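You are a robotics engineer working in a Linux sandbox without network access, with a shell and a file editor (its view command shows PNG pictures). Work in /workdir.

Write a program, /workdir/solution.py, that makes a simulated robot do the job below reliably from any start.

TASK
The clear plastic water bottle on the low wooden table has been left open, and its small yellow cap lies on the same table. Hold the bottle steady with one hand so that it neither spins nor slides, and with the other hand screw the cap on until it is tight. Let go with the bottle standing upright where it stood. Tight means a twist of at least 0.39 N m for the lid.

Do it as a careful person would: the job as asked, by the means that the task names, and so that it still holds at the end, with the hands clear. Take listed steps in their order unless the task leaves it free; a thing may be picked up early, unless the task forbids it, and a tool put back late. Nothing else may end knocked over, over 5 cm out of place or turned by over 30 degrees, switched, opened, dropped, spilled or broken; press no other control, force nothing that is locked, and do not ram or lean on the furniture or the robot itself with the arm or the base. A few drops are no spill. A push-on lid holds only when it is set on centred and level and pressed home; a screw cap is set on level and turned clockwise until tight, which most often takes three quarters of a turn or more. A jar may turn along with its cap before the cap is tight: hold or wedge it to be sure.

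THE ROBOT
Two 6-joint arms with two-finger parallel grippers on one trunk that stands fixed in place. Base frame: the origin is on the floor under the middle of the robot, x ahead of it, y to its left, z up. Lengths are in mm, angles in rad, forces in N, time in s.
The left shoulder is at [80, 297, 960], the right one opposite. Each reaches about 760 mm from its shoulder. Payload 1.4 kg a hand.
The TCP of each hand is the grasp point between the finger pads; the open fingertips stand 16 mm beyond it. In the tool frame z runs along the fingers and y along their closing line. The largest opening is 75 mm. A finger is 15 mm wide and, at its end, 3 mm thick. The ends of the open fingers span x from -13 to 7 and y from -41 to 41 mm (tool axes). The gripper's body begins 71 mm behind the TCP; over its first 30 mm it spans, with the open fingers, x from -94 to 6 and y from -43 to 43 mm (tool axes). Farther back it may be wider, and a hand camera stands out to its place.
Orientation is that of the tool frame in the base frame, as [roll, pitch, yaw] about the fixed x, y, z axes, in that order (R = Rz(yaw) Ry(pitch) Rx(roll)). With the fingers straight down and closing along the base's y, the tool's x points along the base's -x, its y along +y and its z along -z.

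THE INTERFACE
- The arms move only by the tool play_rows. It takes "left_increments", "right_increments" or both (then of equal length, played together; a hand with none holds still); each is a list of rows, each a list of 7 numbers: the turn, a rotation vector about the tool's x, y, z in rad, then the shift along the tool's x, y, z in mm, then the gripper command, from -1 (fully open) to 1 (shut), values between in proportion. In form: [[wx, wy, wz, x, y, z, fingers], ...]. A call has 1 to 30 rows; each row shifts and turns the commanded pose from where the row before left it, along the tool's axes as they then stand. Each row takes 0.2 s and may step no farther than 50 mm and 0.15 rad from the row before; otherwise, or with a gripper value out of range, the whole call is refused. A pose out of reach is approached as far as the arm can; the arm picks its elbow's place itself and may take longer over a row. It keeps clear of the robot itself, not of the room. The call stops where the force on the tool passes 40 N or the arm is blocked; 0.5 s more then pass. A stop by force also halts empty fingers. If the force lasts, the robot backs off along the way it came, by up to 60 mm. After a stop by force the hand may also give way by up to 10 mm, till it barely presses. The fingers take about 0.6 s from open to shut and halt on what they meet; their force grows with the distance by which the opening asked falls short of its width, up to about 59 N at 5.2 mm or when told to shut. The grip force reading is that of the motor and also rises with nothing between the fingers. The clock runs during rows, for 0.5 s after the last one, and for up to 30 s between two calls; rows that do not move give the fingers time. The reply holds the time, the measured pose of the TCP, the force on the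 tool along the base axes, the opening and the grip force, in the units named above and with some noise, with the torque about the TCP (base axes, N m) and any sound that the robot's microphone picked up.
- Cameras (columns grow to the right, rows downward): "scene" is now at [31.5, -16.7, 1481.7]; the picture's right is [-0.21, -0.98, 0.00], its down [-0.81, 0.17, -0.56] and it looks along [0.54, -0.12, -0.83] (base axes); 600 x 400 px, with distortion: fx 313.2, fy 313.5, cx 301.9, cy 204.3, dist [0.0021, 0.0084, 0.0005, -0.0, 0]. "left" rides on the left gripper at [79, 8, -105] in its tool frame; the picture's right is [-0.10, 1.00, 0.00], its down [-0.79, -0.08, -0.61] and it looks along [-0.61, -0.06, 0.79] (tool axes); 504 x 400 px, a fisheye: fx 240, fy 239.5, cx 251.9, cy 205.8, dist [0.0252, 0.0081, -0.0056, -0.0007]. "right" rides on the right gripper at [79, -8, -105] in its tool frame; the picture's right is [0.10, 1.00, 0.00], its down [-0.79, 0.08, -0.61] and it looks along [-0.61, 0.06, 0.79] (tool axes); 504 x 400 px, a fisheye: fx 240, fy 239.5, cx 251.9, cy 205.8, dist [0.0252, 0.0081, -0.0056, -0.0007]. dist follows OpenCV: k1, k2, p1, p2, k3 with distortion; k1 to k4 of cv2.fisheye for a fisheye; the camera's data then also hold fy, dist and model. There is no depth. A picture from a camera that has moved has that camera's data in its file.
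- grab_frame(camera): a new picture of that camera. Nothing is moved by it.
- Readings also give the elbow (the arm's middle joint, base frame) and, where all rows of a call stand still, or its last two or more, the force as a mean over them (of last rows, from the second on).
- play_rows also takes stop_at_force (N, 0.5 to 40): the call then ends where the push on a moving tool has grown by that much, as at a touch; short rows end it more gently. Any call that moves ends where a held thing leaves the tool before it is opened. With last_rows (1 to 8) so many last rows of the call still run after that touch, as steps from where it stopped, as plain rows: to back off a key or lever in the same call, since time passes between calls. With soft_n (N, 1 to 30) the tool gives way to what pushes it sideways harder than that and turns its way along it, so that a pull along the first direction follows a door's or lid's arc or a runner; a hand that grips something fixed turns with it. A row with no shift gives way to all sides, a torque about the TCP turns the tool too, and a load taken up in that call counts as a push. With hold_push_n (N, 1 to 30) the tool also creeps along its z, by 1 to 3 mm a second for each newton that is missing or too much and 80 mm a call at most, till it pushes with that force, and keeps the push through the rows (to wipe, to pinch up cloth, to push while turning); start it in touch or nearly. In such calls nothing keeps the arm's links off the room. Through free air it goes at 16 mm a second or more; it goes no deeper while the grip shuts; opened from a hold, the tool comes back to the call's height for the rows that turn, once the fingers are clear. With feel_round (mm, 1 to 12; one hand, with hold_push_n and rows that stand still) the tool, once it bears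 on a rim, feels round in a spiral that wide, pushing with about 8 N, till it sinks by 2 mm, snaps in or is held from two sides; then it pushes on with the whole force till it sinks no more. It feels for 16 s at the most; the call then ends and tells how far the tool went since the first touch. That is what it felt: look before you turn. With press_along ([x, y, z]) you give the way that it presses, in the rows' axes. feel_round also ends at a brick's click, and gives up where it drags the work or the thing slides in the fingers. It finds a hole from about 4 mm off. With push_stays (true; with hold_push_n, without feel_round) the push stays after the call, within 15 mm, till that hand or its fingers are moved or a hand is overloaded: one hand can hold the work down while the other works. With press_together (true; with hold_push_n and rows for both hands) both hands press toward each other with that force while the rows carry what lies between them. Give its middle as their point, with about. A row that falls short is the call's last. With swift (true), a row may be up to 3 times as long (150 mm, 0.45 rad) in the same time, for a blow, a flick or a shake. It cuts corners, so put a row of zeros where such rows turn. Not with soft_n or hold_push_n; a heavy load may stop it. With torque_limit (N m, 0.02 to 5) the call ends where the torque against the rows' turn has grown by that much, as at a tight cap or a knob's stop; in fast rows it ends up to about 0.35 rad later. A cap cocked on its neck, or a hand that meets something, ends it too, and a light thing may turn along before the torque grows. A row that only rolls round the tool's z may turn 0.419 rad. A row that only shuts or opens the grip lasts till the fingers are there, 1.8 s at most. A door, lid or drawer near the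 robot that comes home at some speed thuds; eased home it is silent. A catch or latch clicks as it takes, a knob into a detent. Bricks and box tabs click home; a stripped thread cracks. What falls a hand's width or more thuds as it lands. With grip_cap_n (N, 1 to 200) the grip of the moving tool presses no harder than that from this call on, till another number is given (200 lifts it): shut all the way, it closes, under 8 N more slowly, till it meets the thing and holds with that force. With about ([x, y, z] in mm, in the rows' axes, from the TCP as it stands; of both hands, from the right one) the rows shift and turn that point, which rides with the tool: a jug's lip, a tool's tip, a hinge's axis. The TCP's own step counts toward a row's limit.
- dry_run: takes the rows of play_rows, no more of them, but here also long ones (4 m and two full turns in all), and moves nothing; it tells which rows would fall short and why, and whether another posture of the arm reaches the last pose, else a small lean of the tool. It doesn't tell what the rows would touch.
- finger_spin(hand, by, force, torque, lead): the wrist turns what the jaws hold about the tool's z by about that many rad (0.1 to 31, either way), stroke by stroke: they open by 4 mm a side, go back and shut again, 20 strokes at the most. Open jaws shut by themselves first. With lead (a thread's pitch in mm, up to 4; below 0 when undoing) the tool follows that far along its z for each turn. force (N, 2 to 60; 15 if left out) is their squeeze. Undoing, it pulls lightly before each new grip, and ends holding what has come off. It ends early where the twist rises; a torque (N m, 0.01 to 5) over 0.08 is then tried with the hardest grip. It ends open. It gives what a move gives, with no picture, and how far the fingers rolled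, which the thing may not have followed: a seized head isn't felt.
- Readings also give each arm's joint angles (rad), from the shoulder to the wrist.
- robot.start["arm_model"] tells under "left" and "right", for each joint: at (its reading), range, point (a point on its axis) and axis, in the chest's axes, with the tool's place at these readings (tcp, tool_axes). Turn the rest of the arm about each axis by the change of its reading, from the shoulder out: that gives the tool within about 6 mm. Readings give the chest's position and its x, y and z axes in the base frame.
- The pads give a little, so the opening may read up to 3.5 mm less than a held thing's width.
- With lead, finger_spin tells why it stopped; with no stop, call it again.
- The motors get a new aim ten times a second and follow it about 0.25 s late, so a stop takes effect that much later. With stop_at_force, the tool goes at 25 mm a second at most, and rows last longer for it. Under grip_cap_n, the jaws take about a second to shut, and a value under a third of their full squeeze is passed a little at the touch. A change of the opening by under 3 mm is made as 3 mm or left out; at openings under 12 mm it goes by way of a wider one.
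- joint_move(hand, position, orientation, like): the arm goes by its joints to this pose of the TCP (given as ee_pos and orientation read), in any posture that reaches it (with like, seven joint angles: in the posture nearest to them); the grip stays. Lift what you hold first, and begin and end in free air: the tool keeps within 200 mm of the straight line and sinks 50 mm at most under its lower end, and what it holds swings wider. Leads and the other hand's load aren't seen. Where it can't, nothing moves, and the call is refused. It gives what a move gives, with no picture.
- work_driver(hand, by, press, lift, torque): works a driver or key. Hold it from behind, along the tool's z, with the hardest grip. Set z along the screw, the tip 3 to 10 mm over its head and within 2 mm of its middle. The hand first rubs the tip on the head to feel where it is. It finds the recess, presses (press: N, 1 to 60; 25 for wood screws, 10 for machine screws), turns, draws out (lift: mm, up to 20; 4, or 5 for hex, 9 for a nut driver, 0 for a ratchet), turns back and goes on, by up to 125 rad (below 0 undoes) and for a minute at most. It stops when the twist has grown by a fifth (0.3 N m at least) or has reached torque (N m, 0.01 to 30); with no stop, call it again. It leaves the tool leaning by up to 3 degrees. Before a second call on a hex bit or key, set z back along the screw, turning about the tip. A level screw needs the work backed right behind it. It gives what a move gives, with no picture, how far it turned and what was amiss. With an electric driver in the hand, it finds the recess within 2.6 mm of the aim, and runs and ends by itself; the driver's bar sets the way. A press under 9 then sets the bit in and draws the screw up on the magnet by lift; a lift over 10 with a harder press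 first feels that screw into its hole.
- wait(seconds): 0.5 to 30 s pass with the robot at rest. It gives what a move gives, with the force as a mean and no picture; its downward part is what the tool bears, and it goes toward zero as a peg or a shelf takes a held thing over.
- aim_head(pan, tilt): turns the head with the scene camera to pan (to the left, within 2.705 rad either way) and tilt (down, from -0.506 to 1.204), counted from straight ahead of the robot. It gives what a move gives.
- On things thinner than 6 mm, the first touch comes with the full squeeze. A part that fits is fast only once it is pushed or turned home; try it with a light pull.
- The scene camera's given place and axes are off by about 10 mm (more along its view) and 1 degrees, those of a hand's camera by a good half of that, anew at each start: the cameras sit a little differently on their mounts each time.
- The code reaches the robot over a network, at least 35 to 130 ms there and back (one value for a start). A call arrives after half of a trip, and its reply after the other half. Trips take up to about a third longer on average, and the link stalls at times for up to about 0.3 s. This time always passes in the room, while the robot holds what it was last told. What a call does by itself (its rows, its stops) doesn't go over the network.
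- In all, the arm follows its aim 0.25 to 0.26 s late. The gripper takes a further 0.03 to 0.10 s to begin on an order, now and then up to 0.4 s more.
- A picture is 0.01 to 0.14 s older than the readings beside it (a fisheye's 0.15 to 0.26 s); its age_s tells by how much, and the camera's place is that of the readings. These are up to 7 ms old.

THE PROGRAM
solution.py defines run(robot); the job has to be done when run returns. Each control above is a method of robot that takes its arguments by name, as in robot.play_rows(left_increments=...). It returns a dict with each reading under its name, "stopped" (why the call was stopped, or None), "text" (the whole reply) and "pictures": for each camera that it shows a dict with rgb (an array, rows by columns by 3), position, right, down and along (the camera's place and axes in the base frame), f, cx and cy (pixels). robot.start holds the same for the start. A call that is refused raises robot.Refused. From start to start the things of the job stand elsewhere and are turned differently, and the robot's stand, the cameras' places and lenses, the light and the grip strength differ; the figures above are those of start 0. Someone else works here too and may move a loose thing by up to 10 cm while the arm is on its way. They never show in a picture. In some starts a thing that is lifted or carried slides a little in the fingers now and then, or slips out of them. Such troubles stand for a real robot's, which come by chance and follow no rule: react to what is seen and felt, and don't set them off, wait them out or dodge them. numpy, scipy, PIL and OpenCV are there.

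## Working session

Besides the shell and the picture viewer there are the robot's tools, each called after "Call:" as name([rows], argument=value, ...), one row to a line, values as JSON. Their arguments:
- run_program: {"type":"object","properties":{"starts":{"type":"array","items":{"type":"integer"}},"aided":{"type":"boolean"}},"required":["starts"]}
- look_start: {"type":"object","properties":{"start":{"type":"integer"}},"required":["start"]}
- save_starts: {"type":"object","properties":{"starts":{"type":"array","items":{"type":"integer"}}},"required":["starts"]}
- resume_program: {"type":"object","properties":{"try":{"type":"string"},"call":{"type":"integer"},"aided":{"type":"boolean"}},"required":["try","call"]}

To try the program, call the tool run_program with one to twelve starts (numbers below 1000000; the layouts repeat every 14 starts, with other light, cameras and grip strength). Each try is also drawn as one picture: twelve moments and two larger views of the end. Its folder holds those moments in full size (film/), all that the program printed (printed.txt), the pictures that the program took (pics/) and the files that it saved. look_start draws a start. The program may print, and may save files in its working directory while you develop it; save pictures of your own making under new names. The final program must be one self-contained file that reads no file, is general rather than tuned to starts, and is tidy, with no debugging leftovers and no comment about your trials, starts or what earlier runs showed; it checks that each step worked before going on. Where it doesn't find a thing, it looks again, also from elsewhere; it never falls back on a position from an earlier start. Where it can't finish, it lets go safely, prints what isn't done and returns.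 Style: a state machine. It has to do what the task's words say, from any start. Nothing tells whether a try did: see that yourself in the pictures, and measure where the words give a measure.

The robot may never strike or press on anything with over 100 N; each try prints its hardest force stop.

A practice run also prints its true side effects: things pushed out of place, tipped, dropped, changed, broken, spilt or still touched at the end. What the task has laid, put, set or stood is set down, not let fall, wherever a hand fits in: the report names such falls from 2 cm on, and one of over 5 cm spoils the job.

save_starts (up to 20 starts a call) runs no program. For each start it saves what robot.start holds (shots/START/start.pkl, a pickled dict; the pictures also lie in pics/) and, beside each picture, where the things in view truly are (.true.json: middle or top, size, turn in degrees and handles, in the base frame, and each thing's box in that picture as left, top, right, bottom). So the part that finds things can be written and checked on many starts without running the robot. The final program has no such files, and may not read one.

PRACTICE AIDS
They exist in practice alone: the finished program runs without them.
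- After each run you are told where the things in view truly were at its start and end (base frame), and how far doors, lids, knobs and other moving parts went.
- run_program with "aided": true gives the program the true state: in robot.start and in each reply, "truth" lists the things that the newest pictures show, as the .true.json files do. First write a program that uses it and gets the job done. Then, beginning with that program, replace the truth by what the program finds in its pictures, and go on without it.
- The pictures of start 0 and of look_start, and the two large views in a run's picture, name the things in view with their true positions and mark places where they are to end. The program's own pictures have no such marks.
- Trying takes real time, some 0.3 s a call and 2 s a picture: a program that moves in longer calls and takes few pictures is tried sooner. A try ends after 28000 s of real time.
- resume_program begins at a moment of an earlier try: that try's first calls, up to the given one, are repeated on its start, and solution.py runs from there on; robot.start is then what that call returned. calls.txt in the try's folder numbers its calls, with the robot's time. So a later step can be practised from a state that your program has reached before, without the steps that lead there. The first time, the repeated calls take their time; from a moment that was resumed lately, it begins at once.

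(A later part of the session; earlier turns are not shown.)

Call:
run_program(starts=[28004,56006,98007,126008,210009,308010,420011,532012,644013,756003,868002,980005])

```text
start 28004: the program ran to its end; ended at 188 s after 150 calls; force stops 0; side effects: none; picture: runs/031_start28004/film.png
truly, at the start (base frame, mm): water bottle middle [495.0, -17.0, 556.0], turned -12.0 degrees; lid middle [490.0, -120.0, 456.0], turned 180.0 degrees; printer front door middle [461.0, -555.0, 598.0], turned to -0.0 degrees (shut 0.0, open 88.0)
truly, at the end (base frame, mm): water bottle middle [494.0, -19.0, 556.0], turned -12.0 degrees; lid middle [494.0, -19.0, 660.0], turned -80.0 degrees; storage bin lid middle [772.0, -85.0, 645.0], turned 180.0 degrees; paper bundle middle [774.0, 38.0, 566.0], turned -88.0 degrees; paper bundle middle [771.0, 38.0, 546.0], turned -90.0 degrees; paper bundle middle [770.0, 36.0, 525.0], turned -90.0 degrees; storage bin middle [772.0, -85.0, 550.0], turned 180.0 degrees; paper bundle middle [775.0, 39.0, 506.0], turned -90.0 degrees; paper bundle middle [773.0, -207.0, 564.0], turned -88.0 degrees; paper bundle middle [772.0, 39.0, 485.0], turned -90.0 degrees; paper bundle middle [773.0, -205.0, 540.0], turned -89.0 degrees; paper bundle middle [773.0, 37.0, 463.0], turned -89.0 degrees; paper bundle middle [770.0, -206.0, 515.0], turned -91.0 degrees; paper bundle middle [775.0, -205.0, 490.0], turned -89.0 degrees
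truly, parts that move: printer front door turns from 0 (shut) to 88 (open) degrees: -0 at the start, -0 to -0 on the way, -0 at the end; printer paper tray slides from 0 (shut) to 290 (open) mm: 0 at the start, 0 to 0 on the way, 0 at the end
Done: the cap is tight, at about 0.60 N m, and the bottle stands free.

start 56006: the program ran to its end; ended at 174 s after 139 calls; force stops 0; side effects: none; picture: runs/031_start56006/film.png
truly, at the start (base frame, mm): water bottle middle [512.0, 77.0, 556.0], turned 75.0 degrees; printer front door middle [461.0, -455.0, 598.0], turned to -0.0 degrees (shut 0.0, open 88.0); lid middle [490.0, -20.0, 456.0], turned 180.0 degrees
truly, at the end (base frame, mm): water bottle middle [514.0, 75.0, 556.0], turned 75.0 degrees; lid middle [514.0, 75.0, 660.0], turned -74.0 degrees; storage bin lid middle [772.0, 15.0, 645.0], turned 180.0 degrees; paper bundle middle [774.0, 138.0, 566.0], turned -88.0 degrees; paper bundle middle [771.0, 138.0, 546.0], turned -90.0 degrees; paper bundle middle [770.0, 136.0, 525.0], turned -90.0 degrees; storage bin middle [772.0, 15.0, 550.0], turned 180.0 degrees; paper bundle middle [775.0, 139.0, 506.0], turned -90.0 degrees; paper bundle middle [773.0, -107.0, 564.0], turned -88.0 degrees; paper bundle middle [772.0, 139.0, 485.0], turned -90.0 degrees; paper bundle middle [773.0, -105.0, 540.0], turned -89.0 degrees; paper bundle middle [770.0, -106.0, 515.0], turned -91.0 degrees; paper bundle middle [773.0, 137.0, 463.0], turned -89.0 degrees; paper bundle middle [775.0, -105.0, 490.0], turned -89.0 degrees; paper bundle middle [772.0, -104.0, 465.0], turned -89.0 degrees
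truly, parts that move: printer front door turns from 0 (shut) to 88 (open) degrees: -0 at the start, -0 to -0 on the way, -0 at the end
Done: the cap is tight, at about 0.57 N m, and the bottle stands free.

start 98007: the program ran to its end; ended at 169 s after 138 calls; force stops 0; side effects: none; picture: runs/031_start98007/film.png
truly, at the start (base frame, mm): water bottle middle [451.0, 23.0, 556.0], turned 87.0 degrees; lid middle [440.0, -120.0, 456.0], turned 180.0 degrees; storage bin lid middle [722.0, -85.0, 645.0], turned 180.0 degrees
truly, at the end (base frame, mm): water bottle middle [453.0, 21.0, 556.0], turned 87.0 degrees; lid middle [453.0, 21.0, 660.0], turned -53.0 degrees; storage bin lid middle [722.0, -85.0, 645.0], turned 180.0 degrees; paper bundle middle [724.0, 38.0, 566.0], turned -88.0 degrees; paper bundle middle [721.0, 38.0, 546.0], turned -90.0 degrees; paper bundle middle [720.0, 36.0, 525.0], turned -90.0 degrees; paper bundle middle [725.0, 39.0, 506.0], turned -90.0 degrees; storage bin middle [722.0, -85.0, 550.0], turned 180.0 degrees; paper bundle middle [722.0, 39.0, 485.0], turned -90.0 degrees; paper bundle middle [723.0, 37.0, 463.0], turned -89.0 degrees; paper bundle middle [723.0, -207.0, 564.0], turned -88.0 degrees; paper bundle middle [723.0, -205.0, 540.0], turned -89.0 degrees; paper bundle middle [720.0, -206.0, 515.0], turned -91.0 degrees
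truly, parts that move: printer front door turns from 0 (shut) to 88 (open) degrees: -0 at the start, -0 to -0 on the way, -0 at the end
Done: the cap is tight, at about 0.59 N m, and the bottle stands free.

start 126008: the program ran to its end; ended at 177 s after 150 calls; force stops 0; side effects: none; picture: runs/031_start126008/film.png
truly, at the start (base frame, mm): water bottle middle [457.0, 117.0, 556.0], turned -154.0 degrees; storage bin lid middle [722.0, -35.0, 645.0], turned 180.0 degrees; lid middle [440.0, -70.0, 456.0], turned 180.0 degrees; paper bundle middle [723.0, -157.0, 564.0], turned -88.0 degrees; paper bundle middle [723.0, -155.0, 540.0], turned -89.0 degrees; printer front door middle [411.0, -505.0, 598.0], turned to -0.0 degrees (shut 0.0, open 88.0); printed page middle [575.0, -505.0, 655.0], its own corners [[435.0, -397.0, 655.0], [435.0, -613.0, 655.0], [714.0, -613.0, 655.0], [714.0, -397.0, 655.0]], 100% lying open
truly, at the end (base frame, mm): water bottle middle [456.0, 113.0, 556.0], turned -155.0 degrees; lid middle [456.0, 113.0, 660.0], turned -55.0 degrees; storage bin lid middle [722.0, -35.0, 645.0], turned 180.0 degrees; paper bundle middle [724.0, 88.0, 566.0], turned -88.0 degrees; paper bundle middle [721.0, 88.0, 546.0], turned -90.0 degrees; paper bundle middle [720.0, 86.0, 525.0], turned -90.0 degrees; paper bundle middle [725.0, 89.0, 506.0], turned -90.0 degrees; paper bundle middle [722.0, 89.0, 485.0], turned -90.0 degrees; storage bin middle [722.0, -35.0, 550.0], turned 180.0 degrees; paper bundle middle [723.0, 87.0, 463.0], turned -89.0 degrees; paper bundle middle [723.0, -157.0, 564.0], turned -88.0 degrees; paper bundle middle [723.0, -155.0, 540.0], turned -89.0 degrees
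truly, parts that move: printer front door turns from 0 (shut) to 88 (open) degrees: -0 at the start, -0 to -0 on the way, -0 at the end
Done: the cap is tight, at about 0.56 N m, and the bottle stands free.

start 210009: the program ran to its end; ended at 191 s after 155 calls; force stops 0; side effects: none; picture: runs/031_start210009/film.png
truly, at the start (base frame, mm): water bottle middle [483.0, 121.0, 556.0], turned 49.0 degrees; lid middle [490.0, -120.0, 456.0], turned 180.0 degrees; storage bin lid middle [772.0, -85.0, 645.0], turned 180.0 degrees
truly, at the end (base frame, mm): water bottle middle [486.0, 116.0, 556.0], turned 48.0 degrees; lid middle [486.0, 116.0, 660.0], turned -60.0 degrees; paper bundle middle [774.0, 38.0, 566.0], turned -88.0 degrees; paper bundle middle [771.0, 38.0, 546.0], turned -90.0 degrees; storage bin lid middle [772.0, -85.0, 645.0], turned 180.0 degrees; paper bundle middle [770.0, 36.0, 525.0], turned -90.0 degrees; paper bundle middle [775.0, 39.0, 506.0], turned -90.0 degrees; paper bundle middle [772.0, 39.0, 485.0], turned -90.0 degrees; paper bundle middle [773.0, 37.0, 463.0], turned -89.0 degrees; storage bin middle [772.0, -85.0, 550.0], turned 180.0 degrees
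Done: the cap is tight, at about 0.63 N m, and the bottle stands free.

start 308010: the program ran to its end; ended at 174 s after 142 calls; force stops 0; side effects: none; picture: runs/031_start308010/film.png
truly, at the start (base frame, mm): water bottle middle [466.0, 29.0, 556.0], turned -3.0 degrees; printer front door middle [411.0, -505.0, 598.0], turned to -0.0 degrees (shut 0.0, open 88.0); printed page middle [575.0, -505.0, 655.0], its own corners [[435.0, -397.0, 655.0], [435.0, -613.0, 655.0], [714.0, -613.0, 655.0], [714.0, -397.0, 655.0]], 100% lying open; lid middle [440.0, -70.0, 456.0], turned 180.0 degrees; storage bin lid middle [722.0, -35.0, 645.0], turned 180.0 degrees; paper bundle middle [723.0, -155.0, 540.0], turned -89.0 degrees; paper bundle middle [720.0, -156.0, 515.0], turned -91.0 degrees
truly, at the end (base frame, mm): water bottle middle [466.0, 28.0, 556.0], turned -3.0 degrees; lid middle [466.0, 28.0, 660.0], turned -60.0 degrees; storage bin lid middle [722.0, -35.0, 645.0], turned 180.0 degrees; paper bundle middle [724.0, 88.0, 566.0], turned -88.0 degrees; paper bundle middle [721.0, 88.0, 546.0], turned -90.0 degrees; paper bundle middle [720.0, 86.0, 525.0], turned -90.0 degrees; storage bin middle [722.0, -35.0, 550.0], turned 180.0 degrees; paper bundle middle [725.0, 89.0, 506.0], turned -90.0 degrees; paper bundle middle [723.0, -157.0, 564.0], turned -88.0 degrees; paper bundle middle [722.0, 89.0, 485.0], turned -90.0 degrees; paper bundle middle [723.0, -155.0, 540.0], turned -89.0 degrees; paper bundle middle [723.0, 87.0, 463.0], turned -89.0 degrees; paper bundle middle [720.0, -156.0, 515.0], turned -91.0 degrees; paper bundle middle [725.0, -155.0, 490.0], turned -89.0 degrees; paper bundle middle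 [722.0, -154.0, 465.0], turned -89.0 degrees
truly, parts that move: printer front door turns from 0 (shut) to 88 (open) degrees: -0 at the start, -0 to -0 on the way, -0 at the end
Done: the cap is tight, at about 0.58 N m, and the bottle stands free.

start 420011: the program ran to its end; ended at 170 s after 140 calls; force stops 0; side effects: none; picture: runs/031_start420011/film.png
truly, at the start (base frame, mm): water bottle middle [466.0, -34.0, 556.0], turned -90.0 degrees; lid middle [490.0, -120.0, 456.0], turned 180.0 degrees; printer front door middle [461.0, -555.0, 598.0], turned to -0.0 degrees (shut 0.0, open 88.0); storage bin lid middle [772.0, -85.0, 645.0], turned 180.0 degrees; printed page middle [625.0, -555.0, 655.0], its own corners [[485.0, -447.0, 655.0], [485.0, -663.0, 655.0], [764.0, -663.0, 655.0], [764.0, -447.0, 655.0]], 100% lying open; paper bundle middle [773.0, -207.0, 564.0], turned -88.0 degrees; paper bundle middle [773.0, -205.0, 540.0], turned -89.0 degrees
truly, at the end (base frame, mm): water bottle middle [467.0, -35.0, 556.0], turned -89.0 degrees; lid middle [467.0, -35.0, 660.0], turned -56.0 degrees; storage bin lid middle [772.0, -85.0, 645.0], turned 180.0 degrees; paper bundle middle [774.0, 38.0, 566.0], turned -88.0 degrees; paper bundle middle [771.0, 38.0, 546.0], turned -90.0 degrees; paper bundle middle [770.0, 36.0, 525.0], turned -90.0 degrees; storage bin middle [772.0, -85.0, 550.0], turned 180.0 degrees; paper bundle middle [773.0, -207.0, 564.0], turned -88.0 degrees; paper bundle middle [775.0, 39.0, 506.0], turned -90.0 degrees; paper bundle middle [773.0, -205.0, 540.0], turned -89.0 degrees; paper bundle middle [772.0, 39.0, 485.0], turned -90.0 degrees; paper bundle middle [770.0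, -206.0, 515.0], turned -91.0 degrees; paper bundle middle [773.0, 37.0, 463.0], turned -89.0 degrees
truly, parts that move: printer front door turns from 0 (shut) to 88 (open) degrees: -0 at the start, -0 to -0 on the way, -0 at the end
Done: the cap is tight, at about 0.65 N m, and the bottle stands free.

start 532012: the program ran to its end; ended at 219 s after 176 calls; force stops 0; side effects: none; picture: runs/031_start532012/film.png
truly, at the start (base frame, mm): water bottle middle [447.0, 155.0, 556.0], turned -126.0 degrees
truly, at the end (base frame, mm): water bottle middle [447.0, 153.0, 556.0], turned -126.0 degrees; lid middle [447.0, 153.0, 660.0], turned -56.0 degrees; paper bundle middle [724.0, 88.0, 566.0], turned -88.0 degrees; storage bin lid middle [722.0, -35.0, 645.0], turned 180.0 degrees; paper bundle middle [721.0, 88.0, 546.0], turned -90.0 degrees; paper bundle middle [720.0, 86.0, 525.0], turned -90.0 degrees; paper bundle middle [725.0, 89.0, 506.0], turned -90.0 degrees; paper bundle middle [722.0, 89.0, 485.0], turned -90.0 degrees; storage bin middle [722.0, -35.0, 550.0], turned 180.0 degrees; paper bundle middle [723.0, 87.0, 463.0], turned -89.0 degrees
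Done: the cap is tight, at about 0.68 N m, and the bottle stands free.

start 644013: the program ran to its end; ended at 190 s after 156 calls; force stops 0; side effects: none; picture: runs/031_start644013/film.png
truly, at the start (base frame, mm): water bottle middle [450.0, 70.0, 556.0], turned 69.0 degrees; lid middle [440.0, -120.0, 456.0], turned 180.0 degrees; storage bin lid middle [722.0, -85.0, 645.0], turned 180.0 degrees
truly, at the end (base frame, mm): water bottle middle [450.0, 67.0, 556.0], turned 68.0 degrees; lid middle [450.0, 67.0, 660.0], turned -56.0 degrees; storage bin lid middle [722.0, -85.0, 645.0], turned 180.0 degrees; paper bundle middle [724.0, 38.0, 566.0], turned -88.0 degrees; paper bundle middle [721.0, 38.0, 546.0], turned -90.0 degrees; paper bundle middle [720.0, 36.0, 525.0], turned -90.0 degrees; paper bundle middle [725.0, 39.0, 506.0], turned -90.0 degrees; paper bundle middle [722.0, 39.0, 485.0], turned -90.0 degrees; storage bin middle [722.0, -85.0, 550.0], turned 180.0 degrees; paper bundle middle [723.0, 37.0, 463.0], turned -89.0 degrees; paper bundle middle [723.0, -207.0, 564.0], turned -88.0 degrees
Done: the cap is tight, at about 0.58 N m, and the bottle stands free.

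start 756003: the program ran to its end; ended at 203 s after 159 calls; force stops 0; side effects: none; picture: runs/031_start756003/film.png
truly, at the start (base frame, mm): water bottle middle [491.0, 176.0, 556.0], turned 158.0 degrees; lid middle [490.0, -70.0, 456.0], turned -180.0 degrees; storage bin lid middle [772.0, -35.0, 645.0], turned -180.0 degrees
truly, at the end (base frame, mm): water bottle middle [491.0, 177.0, 556.0], turned 158.0 degrees; lid middle [491.0, 177.0, 660.0], turned -60.0 degrees; paper bundle middle [774.0, 88.0, 566.0], turned -88.0 degrees; storage bin lid middle [772.0, -35.0, 645.0], turned -180.0 degrees; paper bundle middle [771.0, 88.0, 546.0], turned -90.0 degrees; paper bundle middle [770.0, 87.0, 525.0], turned -90.0 degrees; paper bundle middle [775.0, 89.0, 506.0], turned -90.0 degrees; paper bundle middle [772.0, 89.0, 485.0], turned -90.0 degrees; paper bundle middle [773.0, 88.0, 463.0], turned -89.0 degrees; storage bin middle [772.0, -35.0, 550.0], turned -180.0 degrees
Done: the cap is tight, at about 0.57 N m, and the bottle stands free.

start 868002: the program ran to its end; ended at 181 s after 155 calls; force stops 0; side effects: none; picture: runs/031_start868002/film.png
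truly, at the start (base frame, mm): water bottle middle [413.0, 29.0, 556.0], turned -168.0 degrees; storage bin lid middle [672.0, -35.0, 645.0], turned 180.0 degrees; lid middle [390.0, -70.0, 456.0], turned 180.0 degrees; printed page middle [525.0, -505.0, 655.0], its own corners [[385.0, -397.0, 655.0], [385.0, -613.0, 655.0], [664.0, -613.0, 655.0], [664.0, -397.0, 655.0]], 100% lying open; printer front door middle [361.0, -505.0, 598.0], turned to -0.0 degrees (shut 0.0, open 88.0)
truly, at the end (base frame, mm): water bottle middle [415.0, 27.0, 556.0], turned -169.0 degrees; lid middle [415.0, 27.0, 660.0], turned -61.0 degrees; storage bin lid middle [672.0, -35.0, 645.0], turned 180.0 degrees; paper bundle middle [674.0, 88.0, 566.0], turned -88.0 degrees; paper bundle middle [671.0, 88.0, 546.0], turned -90.0 degrees; paper bundle middle [670.0, 86.0, 525.0], turned -90.0 degrees; storage bin middle [672.0, -35.0, 550.0], turned 180.0 degrees; paper bundle middle [675.0, 89.0, 506.0], turned -90.0 degrees; paper bundle middle [673.0, -157.0, 564.0], turned -88.0 degrees; paper bundle middle [672.0, 89.0, 485.0], turned -90.0 degrees; paper bundle middle [673.0, -155.0, 540.0], turned -89.0 degrees; paper bundle middle [673.0, 87.0, 463.0], turned -89.0 degrees; paper bundle middle [670.0, -156.0, 515.0], turned -91.0 degrees; paper bundle middle [675.0, -155.0, 490.0], turned -89.0 degrees; paper bundle middle [672.0, -154.0, 465.0], turned -89.0 degrees
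truly, parts that move: printer front door turns from 0 (shut) to 88 (open) degrees: -0 at the start, -0 to -0 on the way, -0 at the end
Done: the cap is tight, at about 0.60 N m, and the bottle stands free.

start 980005: the program ran to its end; ended at 179 s after 149 calls; force stops 0; side effects: none; picture: runs/031_start980005/film.png
truly, at the start (base frame, mm): water bottle middle [450.0, 32.0, 556.0], turned -91.0 degrees; lid middle [490.0, -70.0, 456.0], turned 180.0 degrees; printer front door middle [461.0, -505.0, 598.0], turned to -0.0 degrees (shut 0.0, open 88.0)
truly, at the end (base frame, mm): water bottle middle [451.0, 29.0, 556.0], turned -89.0 degrees; lid middle [451.0, 29.0, 660.0], turned -54.0 degrees; storage bin lid middle [772.0, -35.0, 645.0], turned 180.0 degrees; paper bundle middle [774.0, 88.0, 566.0], turned -88.0 degrees; paper bundle middle [771.0, 88.0, 546.0], turned -90.0 degrees; paper bundle middle [770.0, 86.0, 525.0], turned -90.0 degrees; storage bin middle [772.0, -35.0, 550.0], turned 180.0 degrees; paper bundle middle [775.0, 89.0, 506.0], turned -90.0 degrees; paper bundle middle [773.0, -157.0, 564.0], turned -88.0 degrees; paper bundle middle [772.0, 89.0, 485.0], turned -90.0 degrees; paper bundle middle [773.0, -155.0, 540.0], turned -89.0 degrees
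truly, parts that move: printer front door turns from 0 (shut) to 88 (open) degrees: -0 at the start, -0 to -0 on the way, -0 at the end
Done: the cap is tight, at about 0.58 N m, and the bottle stands free.
```

```bash
cd /workdir; cmp solution.py runs/031_start980005/solution.py && echo same; cat runs/02[89]*/printed.txt runs/031*/printed.txt | grep -o "0\.[0-9]*" | sort | sed -n '1p;$p'
python3 - <<'E'
import glob,cv2,numpy as np
ims=[]
for d in sorted(glob.glob('/workdir/runs/031*')):
    p=sorted(glob.glob(d+'/pics/*right*.png'))[-1]
    im=cv2.imread(p)[::-1,::-1][150:400,127:377].copy(); cv2.putText(im,d.split('start')[-1],(3,14),0,0.5,(0,0,255),1); ims.append(im)
cv2.imwrite('/tmp/a.png',np.vstack([np.hstack(ims[i:i+6]) for i in range(0,12,6)]))
E
```

```text
same
0.56
0.69
```

View /tmp/a.png

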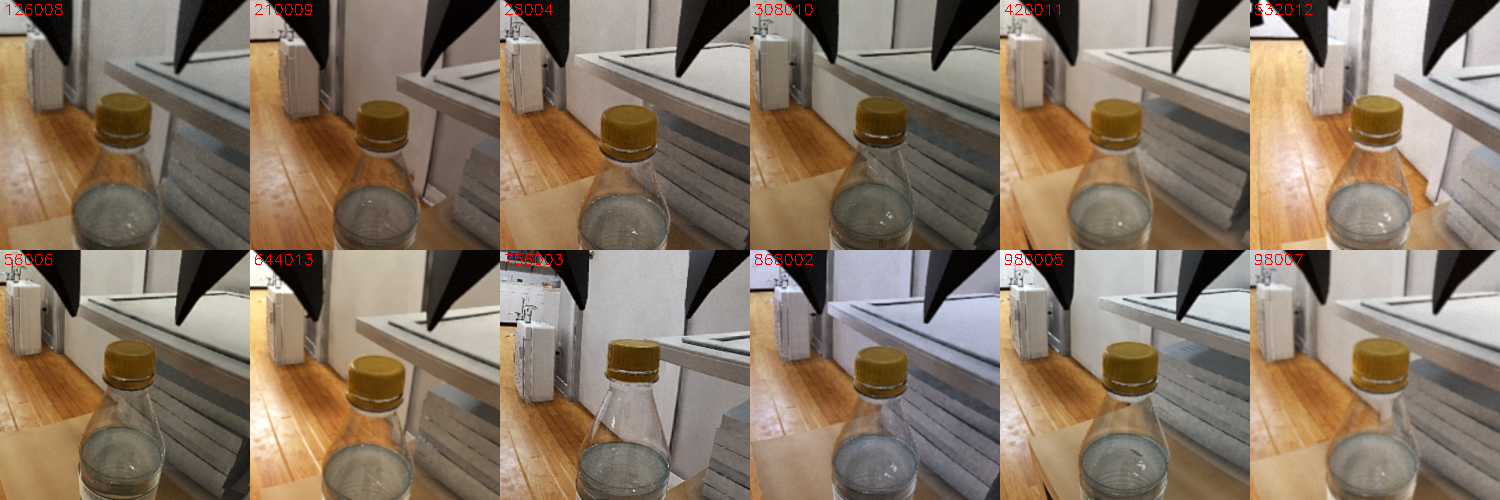

